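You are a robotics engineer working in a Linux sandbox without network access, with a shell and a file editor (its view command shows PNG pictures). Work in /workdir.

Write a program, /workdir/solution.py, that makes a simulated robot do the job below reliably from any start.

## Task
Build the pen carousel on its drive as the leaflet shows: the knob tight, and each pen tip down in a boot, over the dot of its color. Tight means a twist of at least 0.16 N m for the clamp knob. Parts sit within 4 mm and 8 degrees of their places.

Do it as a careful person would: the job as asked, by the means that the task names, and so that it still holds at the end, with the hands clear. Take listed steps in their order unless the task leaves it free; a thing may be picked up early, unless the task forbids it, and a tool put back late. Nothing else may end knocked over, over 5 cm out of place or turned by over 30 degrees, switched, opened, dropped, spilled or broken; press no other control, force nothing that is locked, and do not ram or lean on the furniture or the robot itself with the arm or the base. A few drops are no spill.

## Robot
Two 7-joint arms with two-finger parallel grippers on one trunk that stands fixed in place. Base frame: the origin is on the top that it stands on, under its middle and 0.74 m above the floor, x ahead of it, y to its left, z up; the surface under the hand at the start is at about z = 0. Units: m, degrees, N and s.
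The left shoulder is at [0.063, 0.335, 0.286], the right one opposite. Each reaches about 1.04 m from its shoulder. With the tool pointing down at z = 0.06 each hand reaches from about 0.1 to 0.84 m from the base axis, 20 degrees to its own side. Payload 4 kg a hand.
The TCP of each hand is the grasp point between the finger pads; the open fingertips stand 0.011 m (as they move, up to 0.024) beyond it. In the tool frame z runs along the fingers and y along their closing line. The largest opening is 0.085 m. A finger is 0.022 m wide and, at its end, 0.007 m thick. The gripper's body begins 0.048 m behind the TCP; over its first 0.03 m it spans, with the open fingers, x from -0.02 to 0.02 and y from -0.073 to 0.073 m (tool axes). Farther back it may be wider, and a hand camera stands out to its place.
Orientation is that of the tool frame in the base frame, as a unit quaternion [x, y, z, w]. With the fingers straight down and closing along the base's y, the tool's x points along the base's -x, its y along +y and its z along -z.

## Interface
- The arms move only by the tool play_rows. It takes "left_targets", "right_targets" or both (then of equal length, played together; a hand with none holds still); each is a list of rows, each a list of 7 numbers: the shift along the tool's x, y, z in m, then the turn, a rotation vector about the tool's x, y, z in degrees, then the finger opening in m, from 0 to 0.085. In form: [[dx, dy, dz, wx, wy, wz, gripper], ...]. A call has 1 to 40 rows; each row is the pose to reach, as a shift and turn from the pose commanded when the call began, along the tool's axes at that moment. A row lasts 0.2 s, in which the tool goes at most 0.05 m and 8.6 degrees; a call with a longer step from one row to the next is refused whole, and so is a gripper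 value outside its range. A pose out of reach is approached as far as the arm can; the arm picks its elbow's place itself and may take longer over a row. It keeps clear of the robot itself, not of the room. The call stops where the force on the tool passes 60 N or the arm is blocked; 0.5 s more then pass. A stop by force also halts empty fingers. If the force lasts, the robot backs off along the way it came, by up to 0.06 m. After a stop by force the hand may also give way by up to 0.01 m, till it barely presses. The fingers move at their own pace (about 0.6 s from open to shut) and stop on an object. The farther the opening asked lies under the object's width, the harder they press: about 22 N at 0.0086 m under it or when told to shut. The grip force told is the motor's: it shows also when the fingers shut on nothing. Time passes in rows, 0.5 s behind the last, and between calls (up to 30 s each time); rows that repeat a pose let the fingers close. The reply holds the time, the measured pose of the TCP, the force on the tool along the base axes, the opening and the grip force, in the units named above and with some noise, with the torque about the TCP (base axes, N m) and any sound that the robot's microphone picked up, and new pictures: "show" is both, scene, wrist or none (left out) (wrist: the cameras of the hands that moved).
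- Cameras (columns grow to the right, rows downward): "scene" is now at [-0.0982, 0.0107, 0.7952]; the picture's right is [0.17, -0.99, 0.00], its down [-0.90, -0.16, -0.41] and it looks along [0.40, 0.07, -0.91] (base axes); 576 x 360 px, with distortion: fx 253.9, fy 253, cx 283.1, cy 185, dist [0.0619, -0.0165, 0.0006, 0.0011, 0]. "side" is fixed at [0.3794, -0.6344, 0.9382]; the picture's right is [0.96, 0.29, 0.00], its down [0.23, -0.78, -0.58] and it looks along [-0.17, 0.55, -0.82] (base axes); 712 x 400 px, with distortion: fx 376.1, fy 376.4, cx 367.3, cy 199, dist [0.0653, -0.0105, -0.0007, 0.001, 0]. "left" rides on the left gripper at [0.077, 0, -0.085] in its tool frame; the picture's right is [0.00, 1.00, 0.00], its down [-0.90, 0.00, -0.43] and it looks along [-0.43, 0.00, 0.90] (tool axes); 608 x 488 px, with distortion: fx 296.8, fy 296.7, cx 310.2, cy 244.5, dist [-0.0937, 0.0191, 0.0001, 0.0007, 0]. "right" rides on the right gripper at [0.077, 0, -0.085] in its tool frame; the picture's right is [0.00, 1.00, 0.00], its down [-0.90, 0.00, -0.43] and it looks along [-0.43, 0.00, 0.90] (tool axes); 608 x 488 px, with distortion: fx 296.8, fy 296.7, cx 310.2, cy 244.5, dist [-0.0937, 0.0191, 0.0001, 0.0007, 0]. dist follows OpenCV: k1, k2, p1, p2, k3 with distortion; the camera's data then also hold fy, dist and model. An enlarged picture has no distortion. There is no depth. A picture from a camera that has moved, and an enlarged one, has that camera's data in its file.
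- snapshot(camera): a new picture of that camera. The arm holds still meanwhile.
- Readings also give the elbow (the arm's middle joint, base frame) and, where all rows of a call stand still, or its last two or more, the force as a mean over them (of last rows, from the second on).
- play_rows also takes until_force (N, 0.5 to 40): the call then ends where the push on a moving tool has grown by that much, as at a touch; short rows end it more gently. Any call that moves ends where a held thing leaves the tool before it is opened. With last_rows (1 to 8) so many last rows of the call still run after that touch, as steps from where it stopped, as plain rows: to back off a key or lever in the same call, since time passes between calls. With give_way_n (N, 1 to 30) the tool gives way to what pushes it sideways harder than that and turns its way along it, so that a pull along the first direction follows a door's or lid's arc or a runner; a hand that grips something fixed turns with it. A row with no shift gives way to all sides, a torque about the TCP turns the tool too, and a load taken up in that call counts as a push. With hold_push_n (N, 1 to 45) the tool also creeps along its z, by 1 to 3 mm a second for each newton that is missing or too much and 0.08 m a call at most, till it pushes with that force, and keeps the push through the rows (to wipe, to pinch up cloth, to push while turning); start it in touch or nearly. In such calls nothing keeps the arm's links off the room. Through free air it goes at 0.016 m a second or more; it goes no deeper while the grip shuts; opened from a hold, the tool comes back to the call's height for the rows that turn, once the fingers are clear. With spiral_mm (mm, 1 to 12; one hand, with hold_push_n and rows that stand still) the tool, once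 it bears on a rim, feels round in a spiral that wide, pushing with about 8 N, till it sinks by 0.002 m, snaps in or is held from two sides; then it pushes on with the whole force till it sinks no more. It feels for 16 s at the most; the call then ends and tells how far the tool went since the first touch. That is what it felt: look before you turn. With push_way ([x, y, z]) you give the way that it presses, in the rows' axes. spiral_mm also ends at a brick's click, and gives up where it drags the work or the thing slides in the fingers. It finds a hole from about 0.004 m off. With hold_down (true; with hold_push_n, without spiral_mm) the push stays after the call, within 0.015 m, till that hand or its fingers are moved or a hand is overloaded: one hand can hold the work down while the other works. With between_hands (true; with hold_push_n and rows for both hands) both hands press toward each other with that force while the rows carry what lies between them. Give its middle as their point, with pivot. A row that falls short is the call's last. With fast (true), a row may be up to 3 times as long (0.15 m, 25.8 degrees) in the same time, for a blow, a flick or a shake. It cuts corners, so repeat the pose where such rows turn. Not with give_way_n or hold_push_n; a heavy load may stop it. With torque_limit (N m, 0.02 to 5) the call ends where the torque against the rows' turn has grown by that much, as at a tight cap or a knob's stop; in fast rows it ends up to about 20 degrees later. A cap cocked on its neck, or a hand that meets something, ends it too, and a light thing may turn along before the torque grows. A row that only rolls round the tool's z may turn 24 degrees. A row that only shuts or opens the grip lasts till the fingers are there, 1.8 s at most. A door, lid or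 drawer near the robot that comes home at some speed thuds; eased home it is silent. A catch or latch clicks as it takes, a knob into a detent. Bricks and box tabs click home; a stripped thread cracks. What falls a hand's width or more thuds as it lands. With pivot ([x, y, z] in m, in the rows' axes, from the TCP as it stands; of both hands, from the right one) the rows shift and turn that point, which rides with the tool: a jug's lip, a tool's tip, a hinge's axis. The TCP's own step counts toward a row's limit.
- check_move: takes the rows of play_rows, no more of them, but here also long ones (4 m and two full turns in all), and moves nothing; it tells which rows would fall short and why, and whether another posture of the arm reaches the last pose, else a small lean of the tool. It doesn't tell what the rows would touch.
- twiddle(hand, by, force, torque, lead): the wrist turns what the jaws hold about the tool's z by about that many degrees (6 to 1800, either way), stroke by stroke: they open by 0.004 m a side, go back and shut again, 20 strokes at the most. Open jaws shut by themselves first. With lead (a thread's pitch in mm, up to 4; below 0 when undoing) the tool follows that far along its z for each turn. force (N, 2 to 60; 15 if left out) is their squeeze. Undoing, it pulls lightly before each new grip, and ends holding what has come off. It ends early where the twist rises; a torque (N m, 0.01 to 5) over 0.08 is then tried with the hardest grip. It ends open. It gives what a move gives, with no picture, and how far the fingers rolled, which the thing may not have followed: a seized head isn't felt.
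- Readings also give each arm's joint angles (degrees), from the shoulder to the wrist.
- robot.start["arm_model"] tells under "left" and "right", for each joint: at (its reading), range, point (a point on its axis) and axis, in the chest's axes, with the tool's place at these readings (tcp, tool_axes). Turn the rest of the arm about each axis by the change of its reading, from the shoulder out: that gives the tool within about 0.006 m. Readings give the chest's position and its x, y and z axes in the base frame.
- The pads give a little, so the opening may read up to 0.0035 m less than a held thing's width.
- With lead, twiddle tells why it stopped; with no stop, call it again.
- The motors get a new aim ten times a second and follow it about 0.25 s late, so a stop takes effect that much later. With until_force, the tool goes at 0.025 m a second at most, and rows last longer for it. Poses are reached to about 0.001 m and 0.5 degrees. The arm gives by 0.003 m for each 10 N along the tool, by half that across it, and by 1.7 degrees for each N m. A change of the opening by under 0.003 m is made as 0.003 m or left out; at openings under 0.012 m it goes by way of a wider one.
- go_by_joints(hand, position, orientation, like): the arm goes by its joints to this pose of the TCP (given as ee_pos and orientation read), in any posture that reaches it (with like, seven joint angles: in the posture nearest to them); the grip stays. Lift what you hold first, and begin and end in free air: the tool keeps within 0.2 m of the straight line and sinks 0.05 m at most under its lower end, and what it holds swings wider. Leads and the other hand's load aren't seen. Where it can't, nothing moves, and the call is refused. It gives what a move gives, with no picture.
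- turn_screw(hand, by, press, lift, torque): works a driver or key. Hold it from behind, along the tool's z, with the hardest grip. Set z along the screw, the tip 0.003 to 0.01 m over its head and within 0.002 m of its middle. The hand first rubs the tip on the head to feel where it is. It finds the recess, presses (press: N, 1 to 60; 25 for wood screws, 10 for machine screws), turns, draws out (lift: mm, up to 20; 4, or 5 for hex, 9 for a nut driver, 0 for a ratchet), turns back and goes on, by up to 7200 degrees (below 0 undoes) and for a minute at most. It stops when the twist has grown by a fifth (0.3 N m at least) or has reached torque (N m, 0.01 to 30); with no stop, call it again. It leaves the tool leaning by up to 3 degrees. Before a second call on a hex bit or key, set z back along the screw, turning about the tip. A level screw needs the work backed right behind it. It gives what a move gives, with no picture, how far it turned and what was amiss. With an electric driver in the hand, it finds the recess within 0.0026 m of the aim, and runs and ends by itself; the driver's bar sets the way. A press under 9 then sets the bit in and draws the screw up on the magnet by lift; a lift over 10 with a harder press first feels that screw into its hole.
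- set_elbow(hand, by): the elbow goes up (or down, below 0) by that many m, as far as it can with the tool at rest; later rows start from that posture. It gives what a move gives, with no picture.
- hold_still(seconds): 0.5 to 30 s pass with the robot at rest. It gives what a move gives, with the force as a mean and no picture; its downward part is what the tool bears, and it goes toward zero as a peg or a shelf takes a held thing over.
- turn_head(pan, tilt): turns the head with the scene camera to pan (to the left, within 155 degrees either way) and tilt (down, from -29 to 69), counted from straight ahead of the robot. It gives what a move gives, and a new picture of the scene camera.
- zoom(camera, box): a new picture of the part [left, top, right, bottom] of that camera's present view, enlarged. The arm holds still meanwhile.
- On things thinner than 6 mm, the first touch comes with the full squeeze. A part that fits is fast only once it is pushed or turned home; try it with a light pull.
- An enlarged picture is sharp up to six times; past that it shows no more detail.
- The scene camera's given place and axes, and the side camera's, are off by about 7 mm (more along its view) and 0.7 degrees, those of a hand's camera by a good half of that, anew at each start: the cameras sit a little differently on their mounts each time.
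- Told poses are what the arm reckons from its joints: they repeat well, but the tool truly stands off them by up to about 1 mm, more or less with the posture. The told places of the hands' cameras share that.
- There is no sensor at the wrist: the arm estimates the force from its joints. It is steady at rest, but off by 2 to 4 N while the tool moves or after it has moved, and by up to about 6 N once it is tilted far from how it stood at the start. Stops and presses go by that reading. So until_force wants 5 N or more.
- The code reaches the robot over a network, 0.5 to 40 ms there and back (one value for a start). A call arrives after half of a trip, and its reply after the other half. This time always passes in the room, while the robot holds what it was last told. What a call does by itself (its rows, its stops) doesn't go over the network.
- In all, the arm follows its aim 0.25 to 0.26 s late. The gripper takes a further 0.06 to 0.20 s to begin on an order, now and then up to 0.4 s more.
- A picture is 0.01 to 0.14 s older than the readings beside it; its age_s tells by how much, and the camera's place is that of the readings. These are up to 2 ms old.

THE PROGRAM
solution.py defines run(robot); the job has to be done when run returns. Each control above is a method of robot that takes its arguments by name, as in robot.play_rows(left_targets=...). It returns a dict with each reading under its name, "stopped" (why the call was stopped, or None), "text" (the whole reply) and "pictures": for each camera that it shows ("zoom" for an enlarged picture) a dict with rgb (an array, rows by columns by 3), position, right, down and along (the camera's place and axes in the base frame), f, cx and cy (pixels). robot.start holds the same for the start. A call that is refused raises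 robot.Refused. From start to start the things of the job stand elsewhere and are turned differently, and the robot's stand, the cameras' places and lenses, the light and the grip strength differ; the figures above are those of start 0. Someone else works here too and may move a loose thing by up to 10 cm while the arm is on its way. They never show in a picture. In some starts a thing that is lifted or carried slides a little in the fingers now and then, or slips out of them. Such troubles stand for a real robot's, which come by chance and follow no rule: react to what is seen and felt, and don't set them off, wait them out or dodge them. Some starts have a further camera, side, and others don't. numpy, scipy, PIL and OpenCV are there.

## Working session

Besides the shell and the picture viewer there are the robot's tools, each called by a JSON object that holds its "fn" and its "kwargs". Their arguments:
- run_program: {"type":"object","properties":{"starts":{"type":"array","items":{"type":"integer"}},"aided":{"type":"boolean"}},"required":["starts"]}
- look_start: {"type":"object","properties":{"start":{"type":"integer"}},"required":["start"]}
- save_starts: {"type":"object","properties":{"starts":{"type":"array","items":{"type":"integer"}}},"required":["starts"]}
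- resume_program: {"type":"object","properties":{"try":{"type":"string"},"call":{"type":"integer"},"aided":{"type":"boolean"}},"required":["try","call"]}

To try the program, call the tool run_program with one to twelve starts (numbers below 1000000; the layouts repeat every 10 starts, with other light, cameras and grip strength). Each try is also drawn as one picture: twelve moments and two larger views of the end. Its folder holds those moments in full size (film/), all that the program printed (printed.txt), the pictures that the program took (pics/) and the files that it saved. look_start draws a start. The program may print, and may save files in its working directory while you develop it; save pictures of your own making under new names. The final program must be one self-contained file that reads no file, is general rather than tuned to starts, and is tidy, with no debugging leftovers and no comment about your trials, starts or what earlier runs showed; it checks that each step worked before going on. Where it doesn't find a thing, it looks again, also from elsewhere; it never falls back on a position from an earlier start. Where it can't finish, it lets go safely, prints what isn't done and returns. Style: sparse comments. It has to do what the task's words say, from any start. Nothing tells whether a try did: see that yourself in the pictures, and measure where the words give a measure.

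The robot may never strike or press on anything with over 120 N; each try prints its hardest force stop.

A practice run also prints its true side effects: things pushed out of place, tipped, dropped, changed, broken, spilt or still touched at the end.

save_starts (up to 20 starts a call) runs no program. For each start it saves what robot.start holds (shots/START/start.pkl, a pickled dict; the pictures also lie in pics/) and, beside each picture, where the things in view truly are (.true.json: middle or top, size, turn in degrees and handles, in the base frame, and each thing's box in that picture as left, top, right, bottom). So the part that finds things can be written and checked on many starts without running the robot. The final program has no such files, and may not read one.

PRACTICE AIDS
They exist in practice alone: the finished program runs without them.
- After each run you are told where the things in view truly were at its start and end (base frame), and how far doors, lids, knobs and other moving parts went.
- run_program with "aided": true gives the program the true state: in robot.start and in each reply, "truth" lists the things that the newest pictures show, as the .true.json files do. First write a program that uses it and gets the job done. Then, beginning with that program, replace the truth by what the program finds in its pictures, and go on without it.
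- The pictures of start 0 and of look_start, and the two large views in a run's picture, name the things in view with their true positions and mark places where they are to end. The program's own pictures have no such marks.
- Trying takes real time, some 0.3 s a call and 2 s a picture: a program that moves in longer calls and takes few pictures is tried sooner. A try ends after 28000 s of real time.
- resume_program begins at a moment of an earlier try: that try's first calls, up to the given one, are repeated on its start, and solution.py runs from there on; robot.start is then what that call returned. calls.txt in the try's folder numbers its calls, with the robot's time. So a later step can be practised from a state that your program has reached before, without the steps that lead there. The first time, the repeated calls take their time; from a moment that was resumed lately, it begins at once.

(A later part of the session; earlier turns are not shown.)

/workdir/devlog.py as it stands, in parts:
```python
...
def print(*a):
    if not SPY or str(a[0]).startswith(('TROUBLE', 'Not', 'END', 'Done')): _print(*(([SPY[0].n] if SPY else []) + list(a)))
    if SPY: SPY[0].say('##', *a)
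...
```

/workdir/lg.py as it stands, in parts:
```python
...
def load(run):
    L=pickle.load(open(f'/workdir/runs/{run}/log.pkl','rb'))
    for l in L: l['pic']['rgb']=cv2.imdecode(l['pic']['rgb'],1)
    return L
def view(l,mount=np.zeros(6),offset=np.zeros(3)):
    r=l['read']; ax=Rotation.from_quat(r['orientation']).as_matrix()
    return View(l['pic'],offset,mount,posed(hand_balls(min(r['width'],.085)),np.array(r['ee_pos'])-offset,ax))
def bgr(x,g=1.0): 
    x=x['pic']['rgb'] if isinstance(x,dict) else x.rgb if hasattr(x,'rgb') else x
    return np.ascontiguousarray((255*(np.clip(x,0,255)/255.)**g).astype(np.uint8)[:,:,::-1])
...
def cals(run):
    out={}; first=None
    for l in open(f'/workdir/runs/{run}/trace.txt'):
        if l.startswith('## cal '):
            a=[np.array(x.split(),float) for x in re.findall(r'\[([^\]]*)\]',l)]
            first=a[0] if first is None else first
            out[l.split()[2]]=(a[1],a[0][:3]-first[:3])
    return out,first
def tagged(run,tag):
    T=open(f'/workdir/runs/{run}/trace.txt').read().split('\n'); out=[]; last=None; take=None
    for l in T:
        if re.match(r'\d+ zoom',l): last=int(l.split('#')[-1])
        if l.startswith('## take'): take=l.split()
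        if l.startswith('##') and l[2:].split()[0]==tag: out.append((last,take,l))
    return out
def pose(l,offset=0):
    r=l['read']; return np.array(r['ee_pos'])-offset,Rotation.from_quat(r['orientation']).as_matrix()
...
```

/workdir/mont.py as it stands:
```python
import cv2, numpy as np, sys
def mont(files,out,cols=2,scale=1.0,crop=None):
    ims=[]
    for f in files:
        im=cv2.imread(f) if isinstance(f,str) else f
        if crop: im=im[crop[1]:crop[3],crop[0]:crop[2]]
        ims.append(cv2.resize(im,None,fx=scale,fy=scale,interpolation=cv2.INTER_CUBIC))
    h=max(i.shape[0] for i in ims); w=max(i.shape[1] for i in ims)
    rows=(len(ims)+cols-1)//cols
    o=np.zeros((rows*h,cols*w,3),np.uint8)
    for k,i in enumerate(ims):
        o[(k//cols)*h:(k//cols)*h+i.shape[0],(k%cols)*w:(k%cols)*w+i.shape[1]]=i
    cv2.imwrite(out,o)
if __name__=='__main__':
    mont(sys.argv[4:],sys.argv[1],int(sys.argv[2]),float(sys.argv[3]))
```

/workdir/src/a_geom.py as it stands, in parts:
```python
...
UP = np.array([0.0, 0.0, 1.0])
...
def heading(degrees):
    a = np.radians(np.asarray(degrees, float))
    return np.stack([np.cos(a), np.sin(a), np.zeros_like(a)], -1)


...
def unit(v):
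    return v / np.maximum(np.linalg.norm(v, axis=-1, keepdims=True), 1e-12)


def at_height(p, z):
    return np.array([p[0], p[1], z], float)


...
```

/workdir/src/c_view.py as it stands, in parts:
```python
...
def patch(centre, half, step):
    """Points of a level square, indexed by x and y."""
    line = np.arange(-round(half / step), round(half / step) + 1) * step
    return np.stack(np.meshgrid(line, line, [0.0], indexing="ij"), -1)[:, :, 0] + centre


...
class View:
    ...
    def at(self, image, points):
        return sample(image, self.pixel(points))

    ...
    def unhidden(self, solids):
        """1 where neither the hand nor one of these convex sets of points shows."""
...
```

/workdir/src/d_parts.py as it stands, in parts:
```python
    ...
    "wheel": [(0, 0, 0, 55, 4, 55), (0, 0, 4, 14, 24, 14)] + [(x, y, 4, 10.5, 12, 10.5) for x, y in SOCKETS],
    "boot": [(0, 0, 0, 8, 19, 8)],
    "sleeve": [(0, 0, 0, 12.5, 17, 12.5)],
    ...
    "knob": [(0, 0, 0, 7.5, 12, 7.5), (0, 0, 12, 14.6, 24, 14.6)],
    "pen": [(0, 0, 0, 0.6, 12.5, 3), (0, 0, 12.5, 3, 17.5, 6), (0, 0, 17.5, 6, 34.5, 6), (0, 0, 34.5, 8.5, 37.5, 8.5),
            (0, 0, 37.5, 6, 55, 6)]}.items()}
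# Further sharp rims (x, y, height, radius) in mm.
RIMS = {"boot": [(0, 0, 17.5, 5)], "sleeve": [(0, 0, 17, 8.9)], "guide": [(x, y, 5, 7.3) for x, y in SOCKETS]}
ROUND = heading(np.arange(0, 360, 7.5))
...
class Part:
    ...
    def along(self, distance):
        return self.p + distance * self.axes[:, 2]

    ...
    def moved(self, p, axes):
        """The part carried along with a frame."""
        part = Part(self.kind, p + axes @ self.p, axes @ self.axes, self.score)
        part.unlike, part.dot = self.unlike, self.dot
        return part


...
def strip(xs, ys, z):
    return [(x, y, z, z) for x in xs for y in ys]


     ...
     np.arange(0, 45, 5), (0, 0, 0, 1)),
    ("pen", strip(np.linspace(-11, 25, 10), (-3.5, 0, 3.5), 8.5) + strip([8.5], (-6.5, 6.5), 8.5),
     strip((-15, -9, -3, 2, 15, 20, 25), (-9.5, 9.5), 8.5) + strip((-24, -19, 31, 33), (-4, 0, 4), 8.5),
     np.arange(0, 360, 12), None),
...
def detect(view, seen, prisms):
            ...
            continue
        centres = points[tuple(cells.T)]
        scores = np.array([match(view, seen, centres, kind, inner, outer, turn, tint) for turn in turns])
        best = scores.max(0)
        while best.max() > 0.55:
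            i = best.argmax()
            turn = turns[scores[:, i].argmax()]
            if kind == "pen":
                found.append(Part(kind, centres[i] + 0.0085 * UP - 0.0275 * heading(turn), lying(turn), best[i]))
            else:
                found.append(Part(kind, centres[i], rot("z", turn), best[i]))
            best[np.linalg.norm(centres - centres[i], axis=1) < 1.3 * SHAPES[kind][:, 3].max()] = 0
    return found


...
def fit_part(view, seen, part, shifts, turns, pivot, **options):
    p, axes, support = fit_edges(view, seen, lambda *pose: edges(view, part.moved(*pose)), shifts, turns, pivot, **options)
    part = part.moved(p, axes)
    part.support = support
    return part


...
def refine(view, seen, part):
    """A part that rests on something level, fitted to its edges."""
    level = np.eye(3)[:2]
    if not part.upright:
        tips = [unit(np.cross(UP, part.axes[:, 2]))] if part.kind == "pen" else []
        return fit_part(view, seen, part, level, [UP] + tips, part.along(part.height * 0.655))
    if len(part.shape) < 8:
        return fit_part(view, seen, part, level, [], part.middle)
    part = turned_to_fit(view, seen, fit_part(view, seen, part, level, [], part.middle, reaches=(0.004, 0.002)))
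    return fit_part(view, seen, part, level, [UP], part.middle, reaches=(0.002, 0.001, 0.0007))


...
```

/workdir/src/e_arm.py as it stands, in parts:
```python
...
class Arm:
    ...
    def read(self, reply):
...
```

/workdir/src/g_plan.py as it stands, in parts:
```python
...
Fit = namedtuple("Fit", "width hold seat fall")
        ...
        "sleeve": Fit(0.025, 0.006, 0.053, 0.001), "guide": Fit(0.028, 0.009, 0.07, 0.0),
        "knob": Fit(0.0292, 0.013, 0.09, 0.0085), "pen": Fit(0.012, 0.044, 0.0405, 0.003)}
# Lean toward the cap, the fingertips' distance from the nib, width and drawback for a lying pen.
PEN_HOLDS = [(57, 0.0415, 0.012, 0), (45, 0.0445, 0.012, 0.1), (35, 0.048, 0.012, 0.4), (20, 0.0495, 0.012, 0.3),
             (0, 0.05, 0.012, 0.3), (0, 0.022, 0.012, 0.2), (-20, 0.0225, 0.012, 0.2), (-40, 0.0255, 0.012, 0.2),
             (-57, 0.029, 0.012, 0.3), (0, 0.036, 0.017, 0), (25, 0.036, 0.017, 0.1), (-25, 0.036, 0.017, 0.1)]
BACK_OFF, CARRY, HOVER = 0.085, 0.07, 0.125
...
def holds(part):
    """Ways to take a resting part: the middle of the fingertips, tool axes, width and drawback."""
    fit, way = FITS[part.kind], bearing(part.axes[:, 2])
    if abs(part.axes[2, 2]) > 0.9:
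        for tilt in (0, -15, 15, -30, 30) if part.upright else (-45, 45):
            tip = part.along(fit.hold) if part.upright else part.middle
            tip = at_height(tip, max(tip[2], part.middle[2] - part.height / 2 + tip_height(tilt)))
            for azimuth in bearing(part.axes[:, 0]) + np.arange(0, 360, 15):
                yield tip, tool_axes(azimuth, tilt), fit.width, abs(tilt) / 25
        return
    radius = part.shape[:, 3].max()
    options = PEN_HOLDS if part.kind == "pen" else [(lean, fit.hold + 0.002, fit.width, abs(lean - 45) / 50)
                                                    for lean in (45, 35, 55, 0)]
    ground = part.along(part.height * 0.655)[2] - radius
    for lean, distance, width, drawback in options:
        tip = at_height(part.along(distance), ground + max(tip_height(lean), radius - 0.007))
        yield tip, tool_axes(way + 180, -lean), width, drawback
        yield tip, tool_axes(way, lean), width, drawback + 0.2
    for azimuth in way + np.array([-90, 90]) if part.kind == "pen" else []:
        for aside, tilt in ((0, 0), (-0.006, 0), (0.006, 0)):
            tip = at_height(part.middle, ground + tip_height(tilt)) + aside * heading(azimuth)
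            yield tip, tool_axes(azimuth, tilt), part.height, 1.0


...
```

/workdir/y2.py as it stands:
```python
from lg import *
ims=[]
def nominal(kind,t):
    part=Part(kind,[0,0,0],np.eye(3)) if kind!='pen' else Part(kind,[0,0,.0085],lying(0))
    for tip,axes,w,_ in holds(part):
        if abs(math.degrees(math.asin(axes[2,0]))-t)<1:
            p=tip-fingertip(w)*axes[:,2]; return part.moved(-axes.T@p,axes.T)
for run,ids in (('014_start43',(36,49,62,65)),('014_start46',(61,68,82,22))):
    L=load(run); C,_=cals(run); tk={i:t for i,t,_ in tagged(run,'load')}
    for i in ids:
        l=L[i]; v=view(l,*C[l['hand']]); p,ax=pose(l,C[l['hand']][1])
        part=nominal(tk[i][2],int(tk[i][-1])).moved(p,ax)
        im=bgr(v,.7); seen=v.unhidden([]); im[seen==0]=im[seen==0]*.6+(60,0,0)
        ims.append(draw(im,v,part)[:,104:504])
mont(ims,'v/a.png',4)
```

View /workdir/v/a.png

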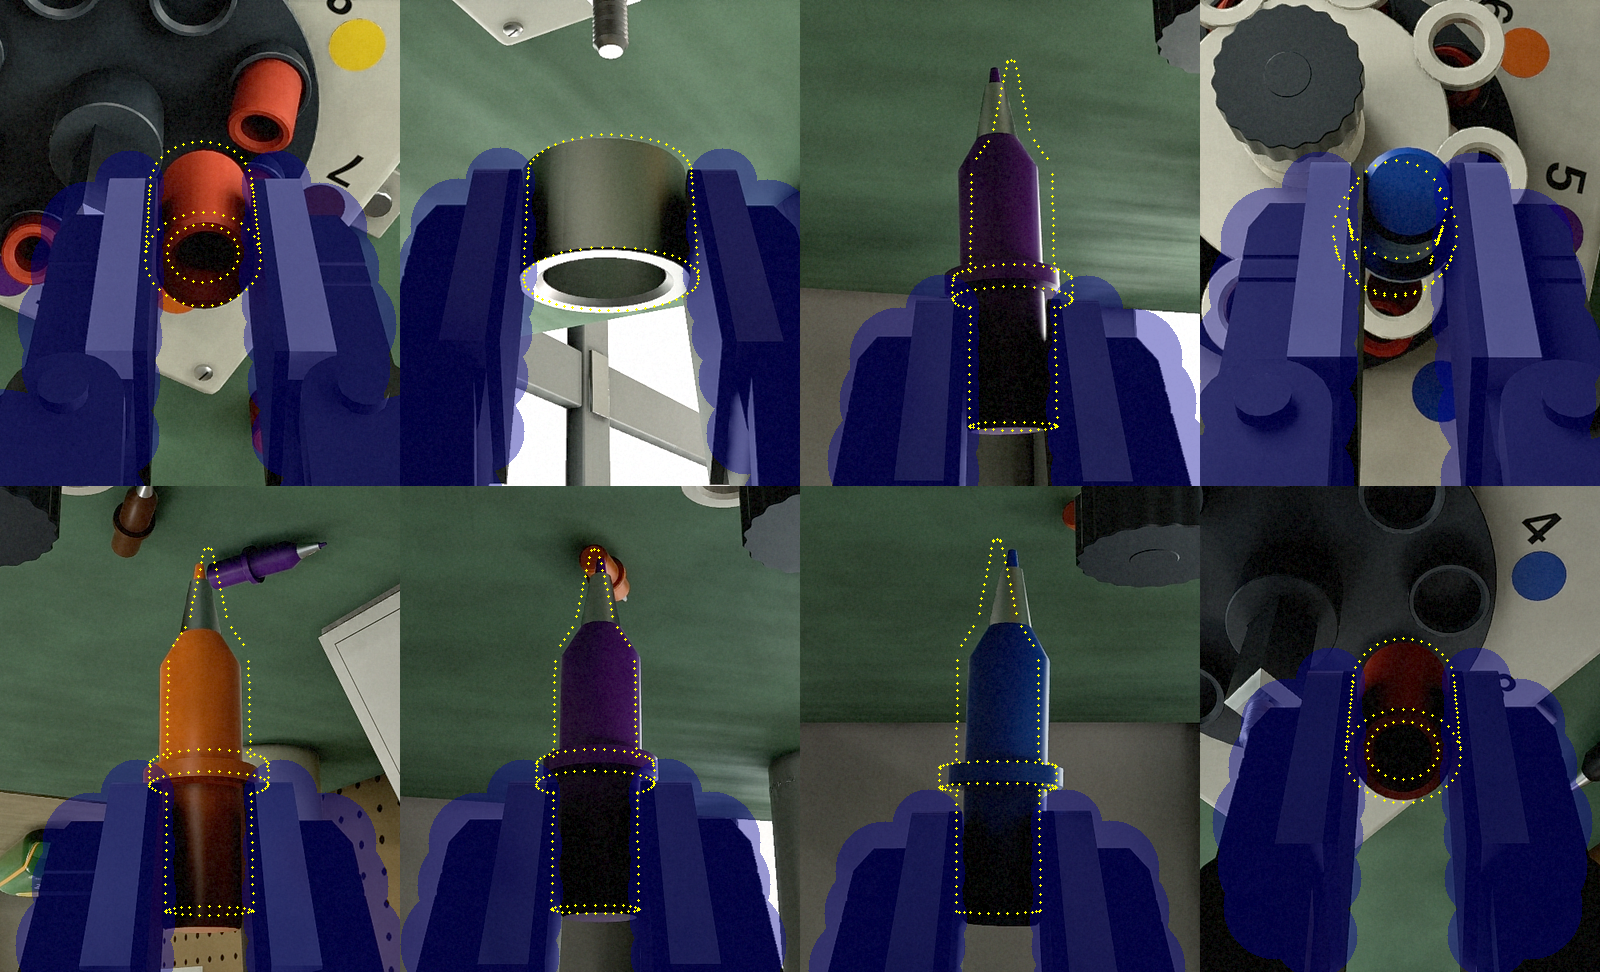

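```bash
cd /workdir && cat > y3.py <<'EOF'
from lg import *
exec(open('y2.py').read().split("for run")[0].split('\n',1)[1])
def rect(v,part,hw,lo,hi,s=.00008):
    a=part.axes[:,2]; side=unit(np.cross(a,v.place-part.middle))
    P=part.p+np.arange(hi,lo,-s)[:,None,None]*a+np.arange(-hw,hw,s)[None,:,None]*side
    im=bgr(v.at(v.rgb,P),.6)
    for z in np.arange(math.ceil(lo*200)/200,hi,.005): cv2.line(im,(0,int((hi-z)/s)),(14,int((hi-z)/s)),(0,255,255)); cv2.putText(im,'%d'%round(z*1000),(16,int((hi-z)/s)+4),0,.4,(0,255,255))
    for y in np.arange(-.01,.0101,.002): 
        for r in range(0,im.shape[0],12): cv2.circle(im,(int((y+hw)/s),r),0,(255,255,255) if abs(y)>1e-6 else (0,0,255))
    return im
for run,ids in (('014_start43',(62,)),('014_start46',(61,82,22)),('014_start48',(56,))):
    L=load(run); C,_=cals(run); tk={i:t for i,t,_ in tagged(run,'load')}
    for i in ids:
        l=L[i]; v=view(l,*C[l['hand']]); p,ax=pose(l,C[l['hand']][1])
        part=nominal(tk[i][2],int(tk[i][-1])).moved(p,ax); seen=v.unhidden([])
        up=unit(np.cross(ax[:,1],part.middle-v.place)); f=fit_part(v,seen,part,[ax[:,1],up],[unit(part.middle-v.place)],part.middle)
        print(ax.T@(f.middle-part.middle)*1000,f.support)
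        ims.append(rect(v,f,.012,-.003,.058) if part.kind=='pen' else rect(v,f,.012,-.012,.034))
mont(ims,'v/a.png',5)
EOF
python y3.py
```

```text
[-0.5823 -1.7112 -0.3181] 0.7743012309074402
[-1.4968 -1.3159 -0.7938] 0.755966067314148
[-0.1715  1.4678 -0.0847] 0.8030363917350769
[-0.2633  0.9693 -0.184 ] 0.41667813062667847
[-0.0923  0.6587 -0.0684] 0.6058741211891174
```

View /workdir/v/a.png

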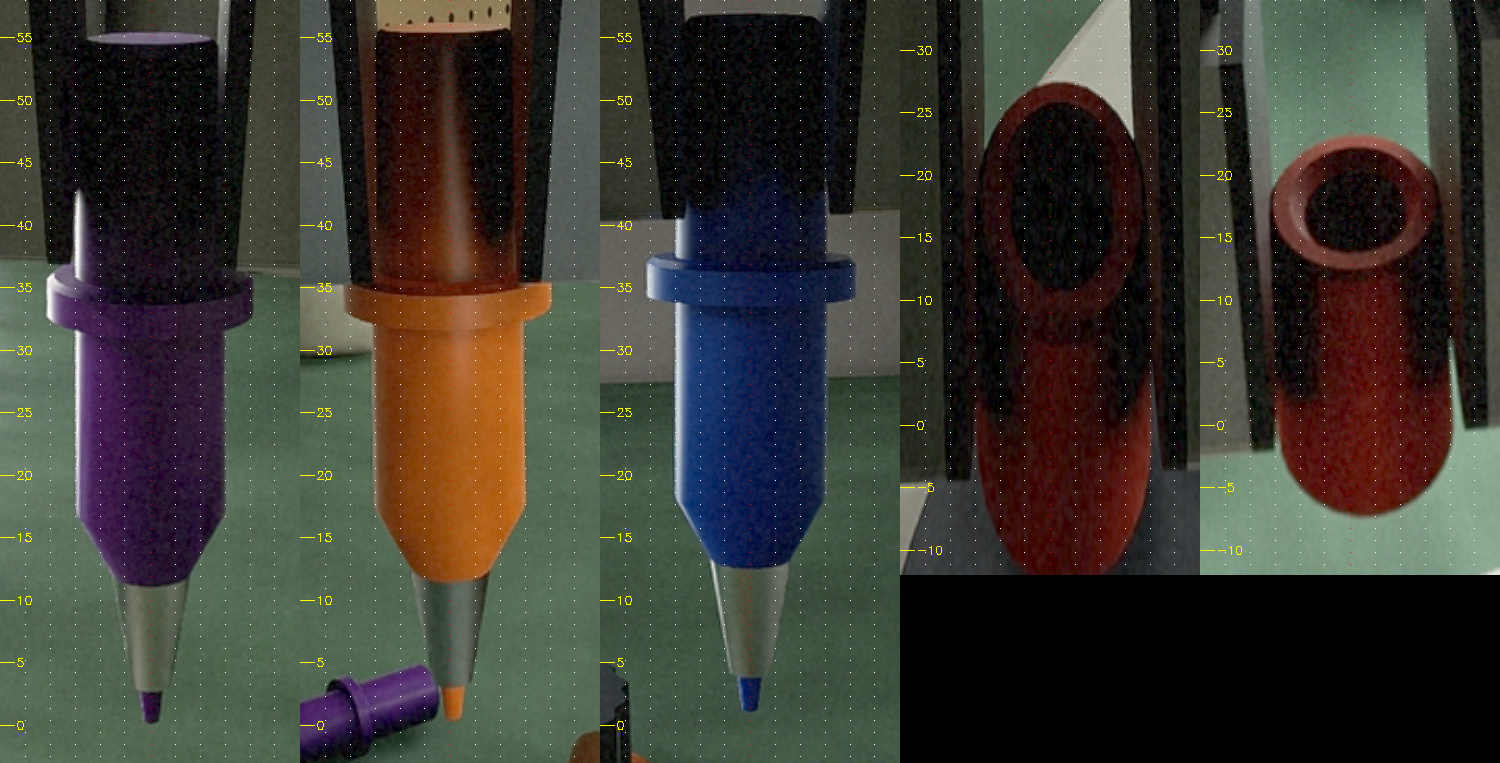

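```bash
cd /workdir && cat > y4.py <<'EOF'
from lg import *
def top(v,c,z,hw=.016,s=.00008):
    P=patch(at_height(c,z),hw,s); im=bgr(v.at(v.rgb,P),.55); n=len(P)//2
    for r in (5,7,8,9,10.5):
        for a in range(0,360,6): cv2.circle(im,(int(n+r*.001/s*math.cos(math.radians(a))),int(n+r*.001/s*math.sin(math.radians(a)))),0,(0,255,255))
    return im
ims=[]
run='014_start43'; L=load(run); C,d=cals(run)
for i,take,line in [t for t in tagged(run,'take') if t[1][2]=='boot'][1:3]:
    l=L[i]; v=view(l,*C[l['hand']]); c=np.array(re.findall(r'\[([^\]]*)\]',line)[0].split(),float)
    ims+=[top(v,c,.019),top(v,c,0)]
ins=tagged(run,'inspect')
for i,z in ((0,.041),(0,.037),(2,.041),(2,.033)):
    l=L[ins[i][0]]; v=view(l,*C[l['hand']]); ims.append(top(v,d[:3]+.042*heading(90 if i else 0),z))
mont(ims,'v/a.png',4)
EOF
python y4.py
```

```text
(no output)
```

View /workdir/v/a.png

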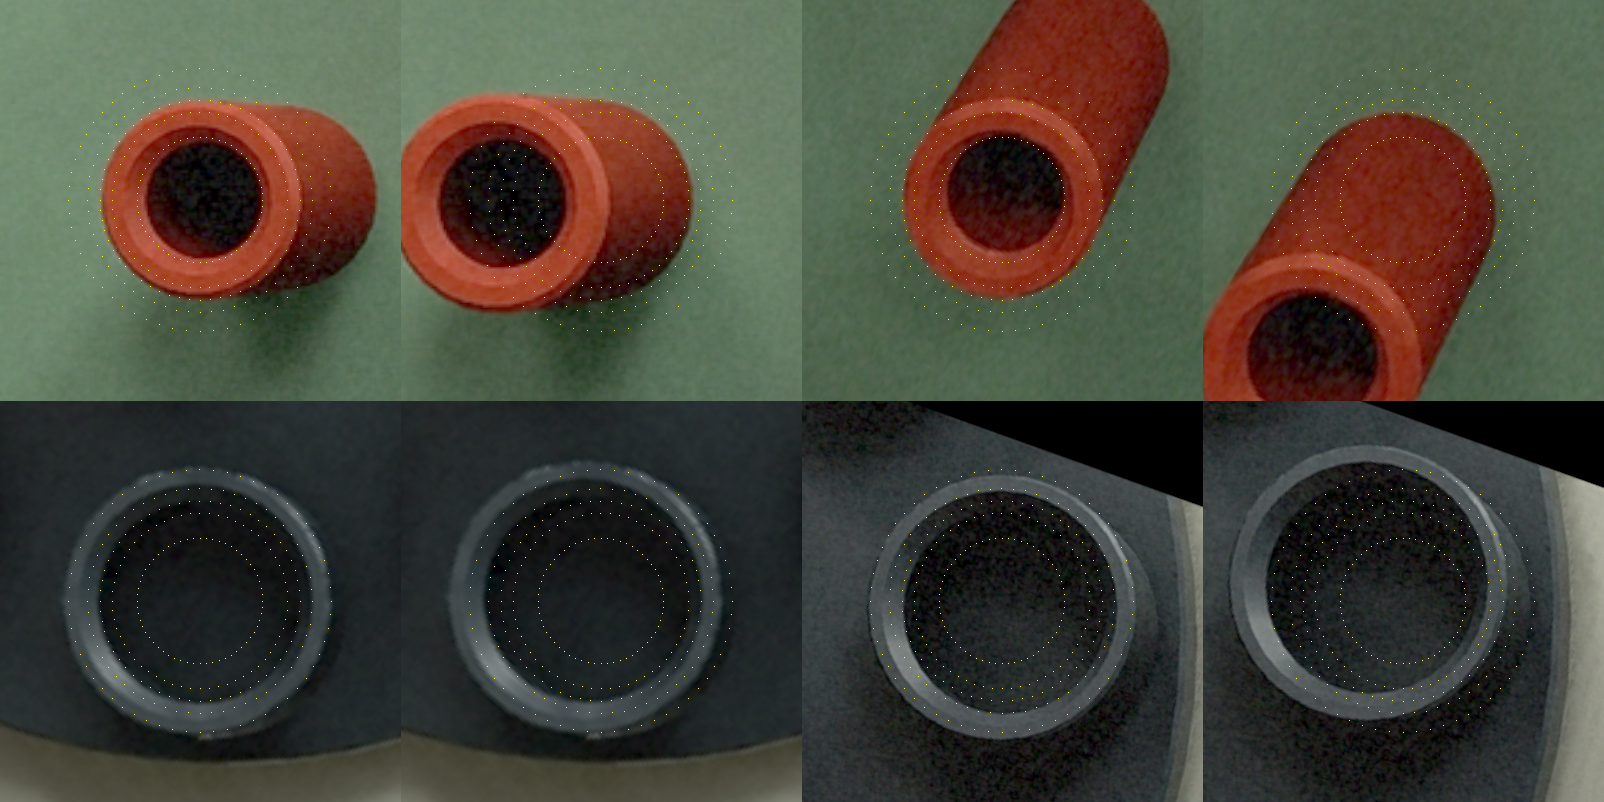

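```bash
cd /workdir && python - <<'EOF'
def sub(f,a,b):
    s=open(f).read(); assert s.count(a)==1,(f,a,s.count(a)); open(f,'w').write(s.replace(a,b))
sub('src/d_parts.py','"boot": [(0, 0, 0, 8, 19, 8)],','"boot": [(0, 0, 0, 7.6, 18.7, 7.9)],')
sub('src/d_parts.py','''    "pen": [(0, 0, 0, 0.6, 12.5, 3), (0, 0, 12.5, 3, 17.5, 6), (0, 0, 17.5, 6, 34.5, 6), (0, 0, 34.5, 8.5, 37.5, 8.5),
            (0, 0, 37.5, 6, 55, 6)]}.items()}''','''    "pen": [(0, 0, 0, 0.6, 11.7, 3.1), (0, 0, 11.7, 3.1, 16.7, 6), (0, 0, 16.7, 6, 33, 6), (0, 0, 33, 8.2, 36, 8.2),
            (0, 0, 36, 6, 55, 6)]}.items()}''')
sub('src/d_parts.py','"boot": [(0, 0, 17.5, 5)]','"boot": [(0, 0, 17.7, 4.8)]')
sub('src/d_parts.py','strip([8.5], (-6.5, 6.5), 8.5)','strip([7], (-6.5, 6.5), 8.5)')
sub('src/d_parts.py','strip((-15, -9, -3, 2, 15, 20, 25)','strip((-15, -9, -3, 1, 14, 20, 25)')
sub('src/d_parts.py','centres[i] + 0.0085 * UP','centres[i] + 0.0082 * UP')
sub('src/d_parts.py','part.along(part.height * 0.655))','part.along(part.height * 0.627))')
sub('src/g_plan.py','part.height * 0.655','part.height * 0.627')
sub('src/g_plan.py','''PEN_HOLDS = [(57, 0.0415, 0.012, 0), (45, 0.0445, 0.012, 0.1), (35, 0.048, 0.012, 0.4), (20, 0.0495, 0.012, 0.3),
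             (0, 0.05, 0.012, 0.3), (0, 0.022, 0.012, 0.2), (-20, 0.0225, 0.012, 0.2), (-40, 0.0255, 0.012, 0.2),
             (-57, 0.029, 0.012, 0.3), (0, 0.036, 0.017, 0), (25, 0.036, 0.017, 0.1), (-25, 0.036, 0.017, 0.1)]''',
'''PEN_HOLDS = [(57, 0.0405, 0.012, 0), (45, 0.0435, 0.012, 0.1), (35, 0.047, 0.012, 0.4), (20, 0.048, 0.012, 0.2),
             (0, 0.0485, 0.012, 0.2), (0, 0.021, 0.012, 0.1), (-20, 0.0215, 0.012, 0.1), (-40, 0.024, 0.012, 0.2),
             (-57, 0.028, 0.012, 0.3), (0, 0.0345, 0.0164, 0), (25, 0.0345, 0.0164, 0.1), (-25, 0.0345, 0.0164, 0.1)]''')
sub('src/g_plan.py','"pen": Fit(0.012, 0.044, 0.0405, 0.003)','"pen": Fit(0.012, 0.044, 0.042, 0.003)')
EOF
cat > y5.py <<'EOF'
from lg import *
exec(open('y2.py').read().split("for run")[0].split('\n',1)[1])
for run in ('014_start43','014_start46','014_start48'):
    L=load(run); C,_=cals(run)
    for i,tk,_ in tagged(run,'load'):
        kind=tk[2]; l=L[i]; v=view(l,*C[l['hand']]); p,ax=pose(l,C[l['hand']][1])
        if kind not in sys.argv[1:] or int(tk[-1]) in (20,-35): continue
        part=nominal(kind,int(tk[-1])).moved(p,ax); seen=v.unhidden([])
        if kind=='boot': part.shape=part.shape*[1,1,1,.88,1,.88]
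        old=Part.moved
        def moved(s,*a): x=old(s,*a); x.shape=s.shape; return x
        Part.moved=moved
        sight=unit(part.middle-v.place); up=np.cross(ax[:,1],sight)
        f=fit_part(v,seen,part,[ax[:,1],up],[sight] if kind=='pen' else [],part.middle)
        g=fit_part(v,seen,f,[ax[:,1],up],[ax[:,1]]+[sight]*(kind=='pen'),part.middle,reaches=(.002,.001,.0007,.0005))
        h=fit_part(v,seen,g,[ax[:,1],up,sight],[ax[:,1]]+[sight]*(kind=='pen'),part.middle,reaches=(.001,.0007,.0005,.0005))
        Part.moved=old
        th=[x for x in l['truth'] or [] if kind in x['name'].split()[-1] and np.linalg.norm(np.array(x['centre'])-p)<.07]
        o=lambda f:'%s %.0f s%.2f'%((ax.T@(f.middle-part.middle)*1000).round(1),np.degrees(np.arccos(f.axes[2,2]))*np.sign(f.axes[:,2]@(ax[:,0]*[1,1,0])),f.support)
        print(i,tk[-1],[((ax.T@(np.array(x['centre'])-part.middle)*1000).round(1).tolist(),x['tilt']) for x in th],o(f),'|',o(g),'|',o(h))
EOF
python y5.py pen boot | sed 's/  */ /g'
```

```text
22 15 [([-1.2, 1.1, -1.0], 1)] [0.2 0.6 0.2] -0 s0.58 | [0.4 0.7 0.2] -2 s0.62 | [-0.5 0.7 1.7] -2 s0.63
25 0 [([-0.8, -0.0, 0.0], 1)] [0.1 0.7 0.1] -0 s0.42 | [0.5 0.9 0.3] -4 s0.47 | [ 2.2 0.9 -2.4] -3 s0.52
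28 -15 [([0.7, 0.5, -1.1], 1)] [-0.5 1.2 -0.3] 0 s0.79 | [-0.4 1.2 -0.3] -1 s0.79 | [ 1.4 1.2 -3.3] 1 s0.87
29 -15 [([1.2, -0.5, -0.5], 2)] [0.3 1. 0.2] 2 s0.76 | [0.4 1. 0.3] 1 s0.76 | [ 2.5 1. -3.2] 3 s0.86
33 0 [([0.8, -0.4, -0.4], 0)] [-0.5 0.8 -0.4] 0 s0.72 | [-0.4 1. -0.2] -2 s0.74 | [-1.1 1. 0.9] -2 s0.74
36 0 [([0.9, -0.3, -0.1], 1)] [-0.4 0.4 -0.3] 0 s0.63 | [-0.4 0.4 -0.2] -2 s0.60 | [ 2.8 0.3 -5.3] 1 s0.73
39 0 [([-0.2, -0.7, 0.0], 1)] [0.4 0.7 0.3] -0 s0.58 | [0.5 0.8 0.4] -2 s0.59 | [0.2 0.8 0.8] -2 s0.61
42 0 [([-0.0, 0.0, -0.3], 0)] [0. 1.1 0. ] -0 s0.74 | [0.2 1.1 0.1] -2 s0.74 | [ 3.5 1.2 -5.1] 0 s0.79
45 0 [([-1.3, 0.2, 0.1], 0)] [-0.2 0.7 -0.1] -0 s0.50 | [-0. 0.3 0. ] -2 s0.50 | [-0.3 0.3 0.5] -2 s0.49
46 0 [([-1.3, -0.0, 0.1], 2)] [-0.2 0.8 -0.1] -2 s0.55 | [-0.2 0.8 -0.1] -3 s0.54 | [ 2.5 0.8 -4.3] -2 s0.63
62 45 [([1.0, -0.5, 0.8], 2)] [ 0.3 -1.7 0.1] -2 s0.84 | [ 0.1 -1.7 0.1] -2 s0.86 | [-0.5 -1.6 1.2] -2 s0.82
65 -45 [([0.6, -0.7, 0.5], 1)] [1.2 0.3 0.9] -3 s0.77 | [1.6 0.7 1.1] -4 s0.84 | [2.1 1.1 0.5] -4 s0.86
66 -45 [([0.5, 0.1, 0.4], 6)] [0.8 1.5 0.6] 7 s0.87 | [1. 1.6 0.7] 6 s0.91 | [0.3 1.5 1.6] 6 s0.91
22 0 [([1.3, 0.3, -0.7], 1)] [-0.4 -0.2 -0.3] 0 s0.47 | [0.2 0. 0.2] -2 s0.51 | [-1.8 0.1 3.5] -4 s0.58
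25 0 [([0.8, 0.4, -1.3], 0)] [-0. -0.5 -0. ] 0 s0.52 | [-0.1 -0.5 -0.1] -2 s0.54 | [-1.2 -0.5 1.6] -2 s0.53
30 0 [([-1.1, -0.2, -1.1], 0)] [-0.7 -0.5 -0.5] nan s0.56 | [-0.5 -0.6 -0.3] -2 s0.62 | [ 2.6 -0.8 -5.4] 0 s0.71
33 0 [([-0.3, -0.6, -0.4], 0)] [-0.1 -0.8 -0. ] -0 s0.64 | [ 0.1 -0.8 0. ] -2 s0.64 | [-0.1 -0.8 0.3] -2 s0.64
36 0 [([-1.0, -0.2, 0.0], 1)] [ 0.2 -0.7 0.1] 0 s0.58 | [ 0.3 -0.8 0.2] -2 s0.57 | [-0. -0.8 0.8] -2 s0.57
39 0 [([-0.1, 0.2, -0.7], 0)] [-0.6 -0.8 -0.4] 0 s0.65 | [-0.5 -0.8 -0.3] -1 s0.68 | [-1.9 -0.7 1.8] -2 s0.67
42 0 [([-0.5, -0.0, -1.0], 0)] [-0.6 -0.6 -0.4] 0 s0.65 | [-0.4 -0.7 -0.3] -2 s0.67 | [ 0.9 -0.8 -2.5] -1 s0.68
45 0 [([-0.5, -0.2, -0.1], 0)] [0.1 0.4 0.1] 0 s0.48 | [0.4 0.5 0.3] -2 s0.55 | [ 2.5 0.6 -3.4] -1 s0.56
46 0 [([-0.1, -0.3, -0.6], 2)] [-0.1 1. -0.1] 2 s0.56 | [0.1 0.7 0.1] 0 s0.58 | [-0.5 0.7 1.1] -0 s0.59
61 45 [] [-1.3 -1.3 -0.7] -1 s0.88 | [-1.3 -1.4 -0.7] -1 s0.87 | [-1.1 -1.3 -1. ] -1 s0.88
62 45 [] [-1.2 -1.3 -0.6] -10 s0.86 | [-1.2 -1.3 -0.6] -13 s0.90 | [-1. -1.3 -1. ] -12 s0.90
63 45 [] [-1.5 -1.2 -0.8] -9 s0.81 | [-1.7 -1.2 -0.8] -12 s0.87 | [-0.4 -1.2 -2.4] -13 s0.92
64 45 [] [-2.2 -0.8 -1.2] -8 s0.79 | [-2.6 -0.9 -1.2] -11 s0.80 | [-0.5 -0.8 -3.2] -16 s0.88
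65 45 [] [-2.4 -1.1 -1.3] -2 s0.75 | [-2.8 -1.1 -1.2] -6 s0.80 | [-1.3 -1.1 -2.7] -8 s0.85
68 45 [([0.4, 0.3, 0.1], 1)] [0. 0.9 0. ] -3 s0.84 | [-0.1 0.9 -0.1] -1 s0.83 | [ 0. 0.9 -0.2] -1 s0.83
69 45 [([0.9, -0.5, -1.5], 10)] [-0.2 0.6 -0.1] -7 s0.86 | [-0.3 0.6 -0.1] -7 s0.86 | [ 1. 0.7 -2.4] -9 s0.92
70 45 [([0.8, -0.2, -2.5], 9)] [-0.5 0.5 -0.3] -5 s0.83 | [-0.6 0.4 -0.3] -6 s0.83 | [ 0.7 0.6 -2.4] -9 s0.89
71 45 [([1.0, -0.4, -2.5], 7)] [-0.9 -0.2 -0.5] -3 s0.83 | [-0.9 -0.3 -0.5] -4 s0.82 | [ 0.7 -0.1 -2.8] -6 s0.87
72 45 [([0.5, -0.5, -4.3], 13)] [-2.3 0.3 -1.2] -5 s0.75 | [-2.4 0.3 -1.2] -7 s0.76 | [-0.3 0.4 -3.9] -9 s0.79
75 45 [] [-1.2 -0.7 -0.7] -8 s0.74 | [-1.2 -0.5 -0.6] -9 s0.72 | [-1.3 -0.6 -0.3] -10 s0.73
76 45 [] [-1.4 -1. -0.7] -5 s0.72 | [-2. -1. -1.1] -4 s0.81 | [-1.2 -1. -2.3] -6 s0.79
77 45 [] [ 1.1 -0.3 0.6] -14 s0.87 | [ 1. -0.3 0.6] -14 s0.88 | [ 1. -0.4 0.6] -14 s0.88
78 45 [] [ 1.1 -0.1 0.6] -3 s0.87 | [ 1.2 -0.1 0.6] -5 s0.89 | [ 1.7 -0. -0.2] -5 s0.89
79 45 [] [ 1.6 -0.2 0.9] 6 s0.87 | [ 1.5 -0.2 0.8] 4 s0.87 | [ 1.9 -0.2 0.2] 4 s0.88
82 35 [([-0.3, 0.8, -0.8], 5)] [-0.6 1.4 -0.3] -5 s0.91 | [-0.5 1.5 -0.3] -5 s0.90 | [-0.2 1.4 -0.9] -4 s0.90
83 35 [([0.1, 0.1, -0.5], 1)] [-0.8 0.9 -0.4] -0 s0.90 | [-0.8 0.9 -0.4] -0 s0.90 | [-0.5 0.9 -1. ] 0 s0.89
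86 45 [] [-1.2 -0.3 -0.7] -6 s0.74 | [-1.4 -0.3 -0.8] -4 s0.77 | [-1.1 -0.3 -1. ] -5 s0.74
87 45 [] [-1.6 -0.8 -0.9] -4 s0.57 | [-2. -0.8 -1.3] 4 s0.74 | [-2.7 -0.8 0.2] 2 s0.75
88 45 [] [-0.9 -1. -0.5] -11 s0.58 | [-1. -0.9 -0.5] -13 s0.56 | [-1.7 -0.8 0.9] -15 s0.60
89 45 [] [-0. -1. -0.] -15 s0.51 | [-0. -0.9 -0. ] -15 s0.51 | [-2.9 -1. 4.6] -18 s0.60
90 45 [] [ 0.6 -0.7 0.3] -12 s0.47 | [ 0.7 -1.4 0.4] -12 s0.47 | [ 0.9 -1.5 -0.1] -12 s0.47
93 45 [] [ 0.6 -0.3 0.3] -7 s0.69 | [ 0.1 -0.4 0.2] 3 s0.88 | [-0.9 -0.4 2.2] -2 s0.92
94 45 [] [ 0.2 -0.5 0.1] -1 s0.69 | [ 0.2 -0.5 0.1] -1 s0.69 | [-0. -0.4 0.5] -1 s0.69
95 45 [] [ 0.1 -0.4 0. ] -3 s0.69 | [-0. -0.4 0. ] -2 s0.72 | [-0.8 -0.4 1.9] -3 s0.74
96 45 [] [-0.9 -0.3 -0.5] -3 s0.73 | [-1. -0.4 -0.6] -1 s0.75 | [-1.5 -0.5 0.6] -3 s0.75
97 45 [] [-0.7 -0.4 -0.4] -4 s0.74 | [-0.8 -0.5 -0.5] -2 s0.72 | [-1.8 -0.6 1.9] -5 s0.80
100 45 [] [-0.8 -0.5 -0.4] -8 s0.61 | [-1.6 -0.6 -1. ] -1 s0.73 | [-2.7 -0.6 1.3] -3 s0.74
101 45 [] [-0.8 -0.7 -0.4] -8 s0.57 | [-1.3 -0.7 -0.7] -4 s0.61 | [-3.8 -0.6 1.9] -3 s0.66
102 45 [] [-0.1 -1. -0.1] -11 s0.53 | [-0.1 -1.1 -0. ] -10 s0.54 | [-0.2 -1.2 0.3] -10 s0.51
103 45 [] [-0.8 -1.2 -0.5] -15 s0.40 | [-1.2 -1.3 -0.6] -19 s0.46 | [-1.6 -1.3 -0. ] -19 s0.49
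104 45 [] [-0.3 0.5 -0.1] -27 s0.42 | [-1. 0.4 -0.6] -20 s0.43 | [-0.8 0.6 -0.9] -19 s0.42
30 15 [([-0.6, 2.4, 1.9], 90)] [-0.7 -0.5 -0.5] -0 s0.33 | [-0.7 -0.4 -0.4] -4 s0.33 | [-0.1 -0.5 -1.2] -4 s0.32
35 0 [([-2.2, -0.5, -0.5], 0)] [0. 0.3 0. ] 0 s0.66 | [0.1 0.2 0.1] -2 s0.65 | [-1.3 0. 2.3] -2 s0.66
40 0 [([0.2, -0.1, 0.6], 0)] [0.8 0.7 0.6] -0 s0.87 | [1. 0.8 0.7] -1 s0.86 | [0.4 0.8 1.8] -2 s0.88
45 0 [([-0.4, -0.3, -0.8], 1)] [0.1 0.7 0.1] -1 s0.79 | [0.3 0.9 0.2] -2 s0.82 | [ 2.6 1. -3.4] -1 s0.80
48 0 [([-1.6, -0.0, 0.2], 0)] [ 0.7 -0.8 0.5] 0 s0.70 | [ 0.7 -0.9 0.5] -1 s0.71 | [ 2. -1. -1.4] -1 s0.75
51 0 [([-2.5, -0.0, -0.4], 0)] [-0.4 0.2 -0.3] 0 s0.67 | [-0.3 0.2 -0.2] -1 s0.64 | [ 1.7 0.2 -3.2] 0 s0.70
52 0 [([-1.8, 0.1, -0.7], 2)] [-0.3 -0.4 -0.2] 2 s0.73 | [-0.3 -0.9 -0.2] 1 s0.71 | [-1.5 -0.9 1.7] 1 s0.75
53 0 [([-2.6, 0.2, -0.7], 9)] [-0.6 -0.7 -0.4] 9 s0.69 | [-0.5 -0.7 -0.4] 8 s0.69 | [ 0.3 -0.7 -1.6] 9 s0.72
56 -15 [([0.6, 1.4, -0.1], 1)] [ 0.4 -0.1 0.3] -0 s0.97 | [ 0.4 -0.1 0.3] 0 s0.97 | [ 1.7 -0.1 -1.7] 1 s0.97/workdir/y5.py:19: RuntimeWarning: invalid value encountered in arccos
  o=lambda f:'%s %.0f s%.2f'%((ax.T@(f.middle-part.middle)*1000).round(1),np.degrees(np.arccos(f.axes[2,2]))*np.sign(f.axes[:,2]@(ax[:,0]*[1,1,0])),f.support)
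```

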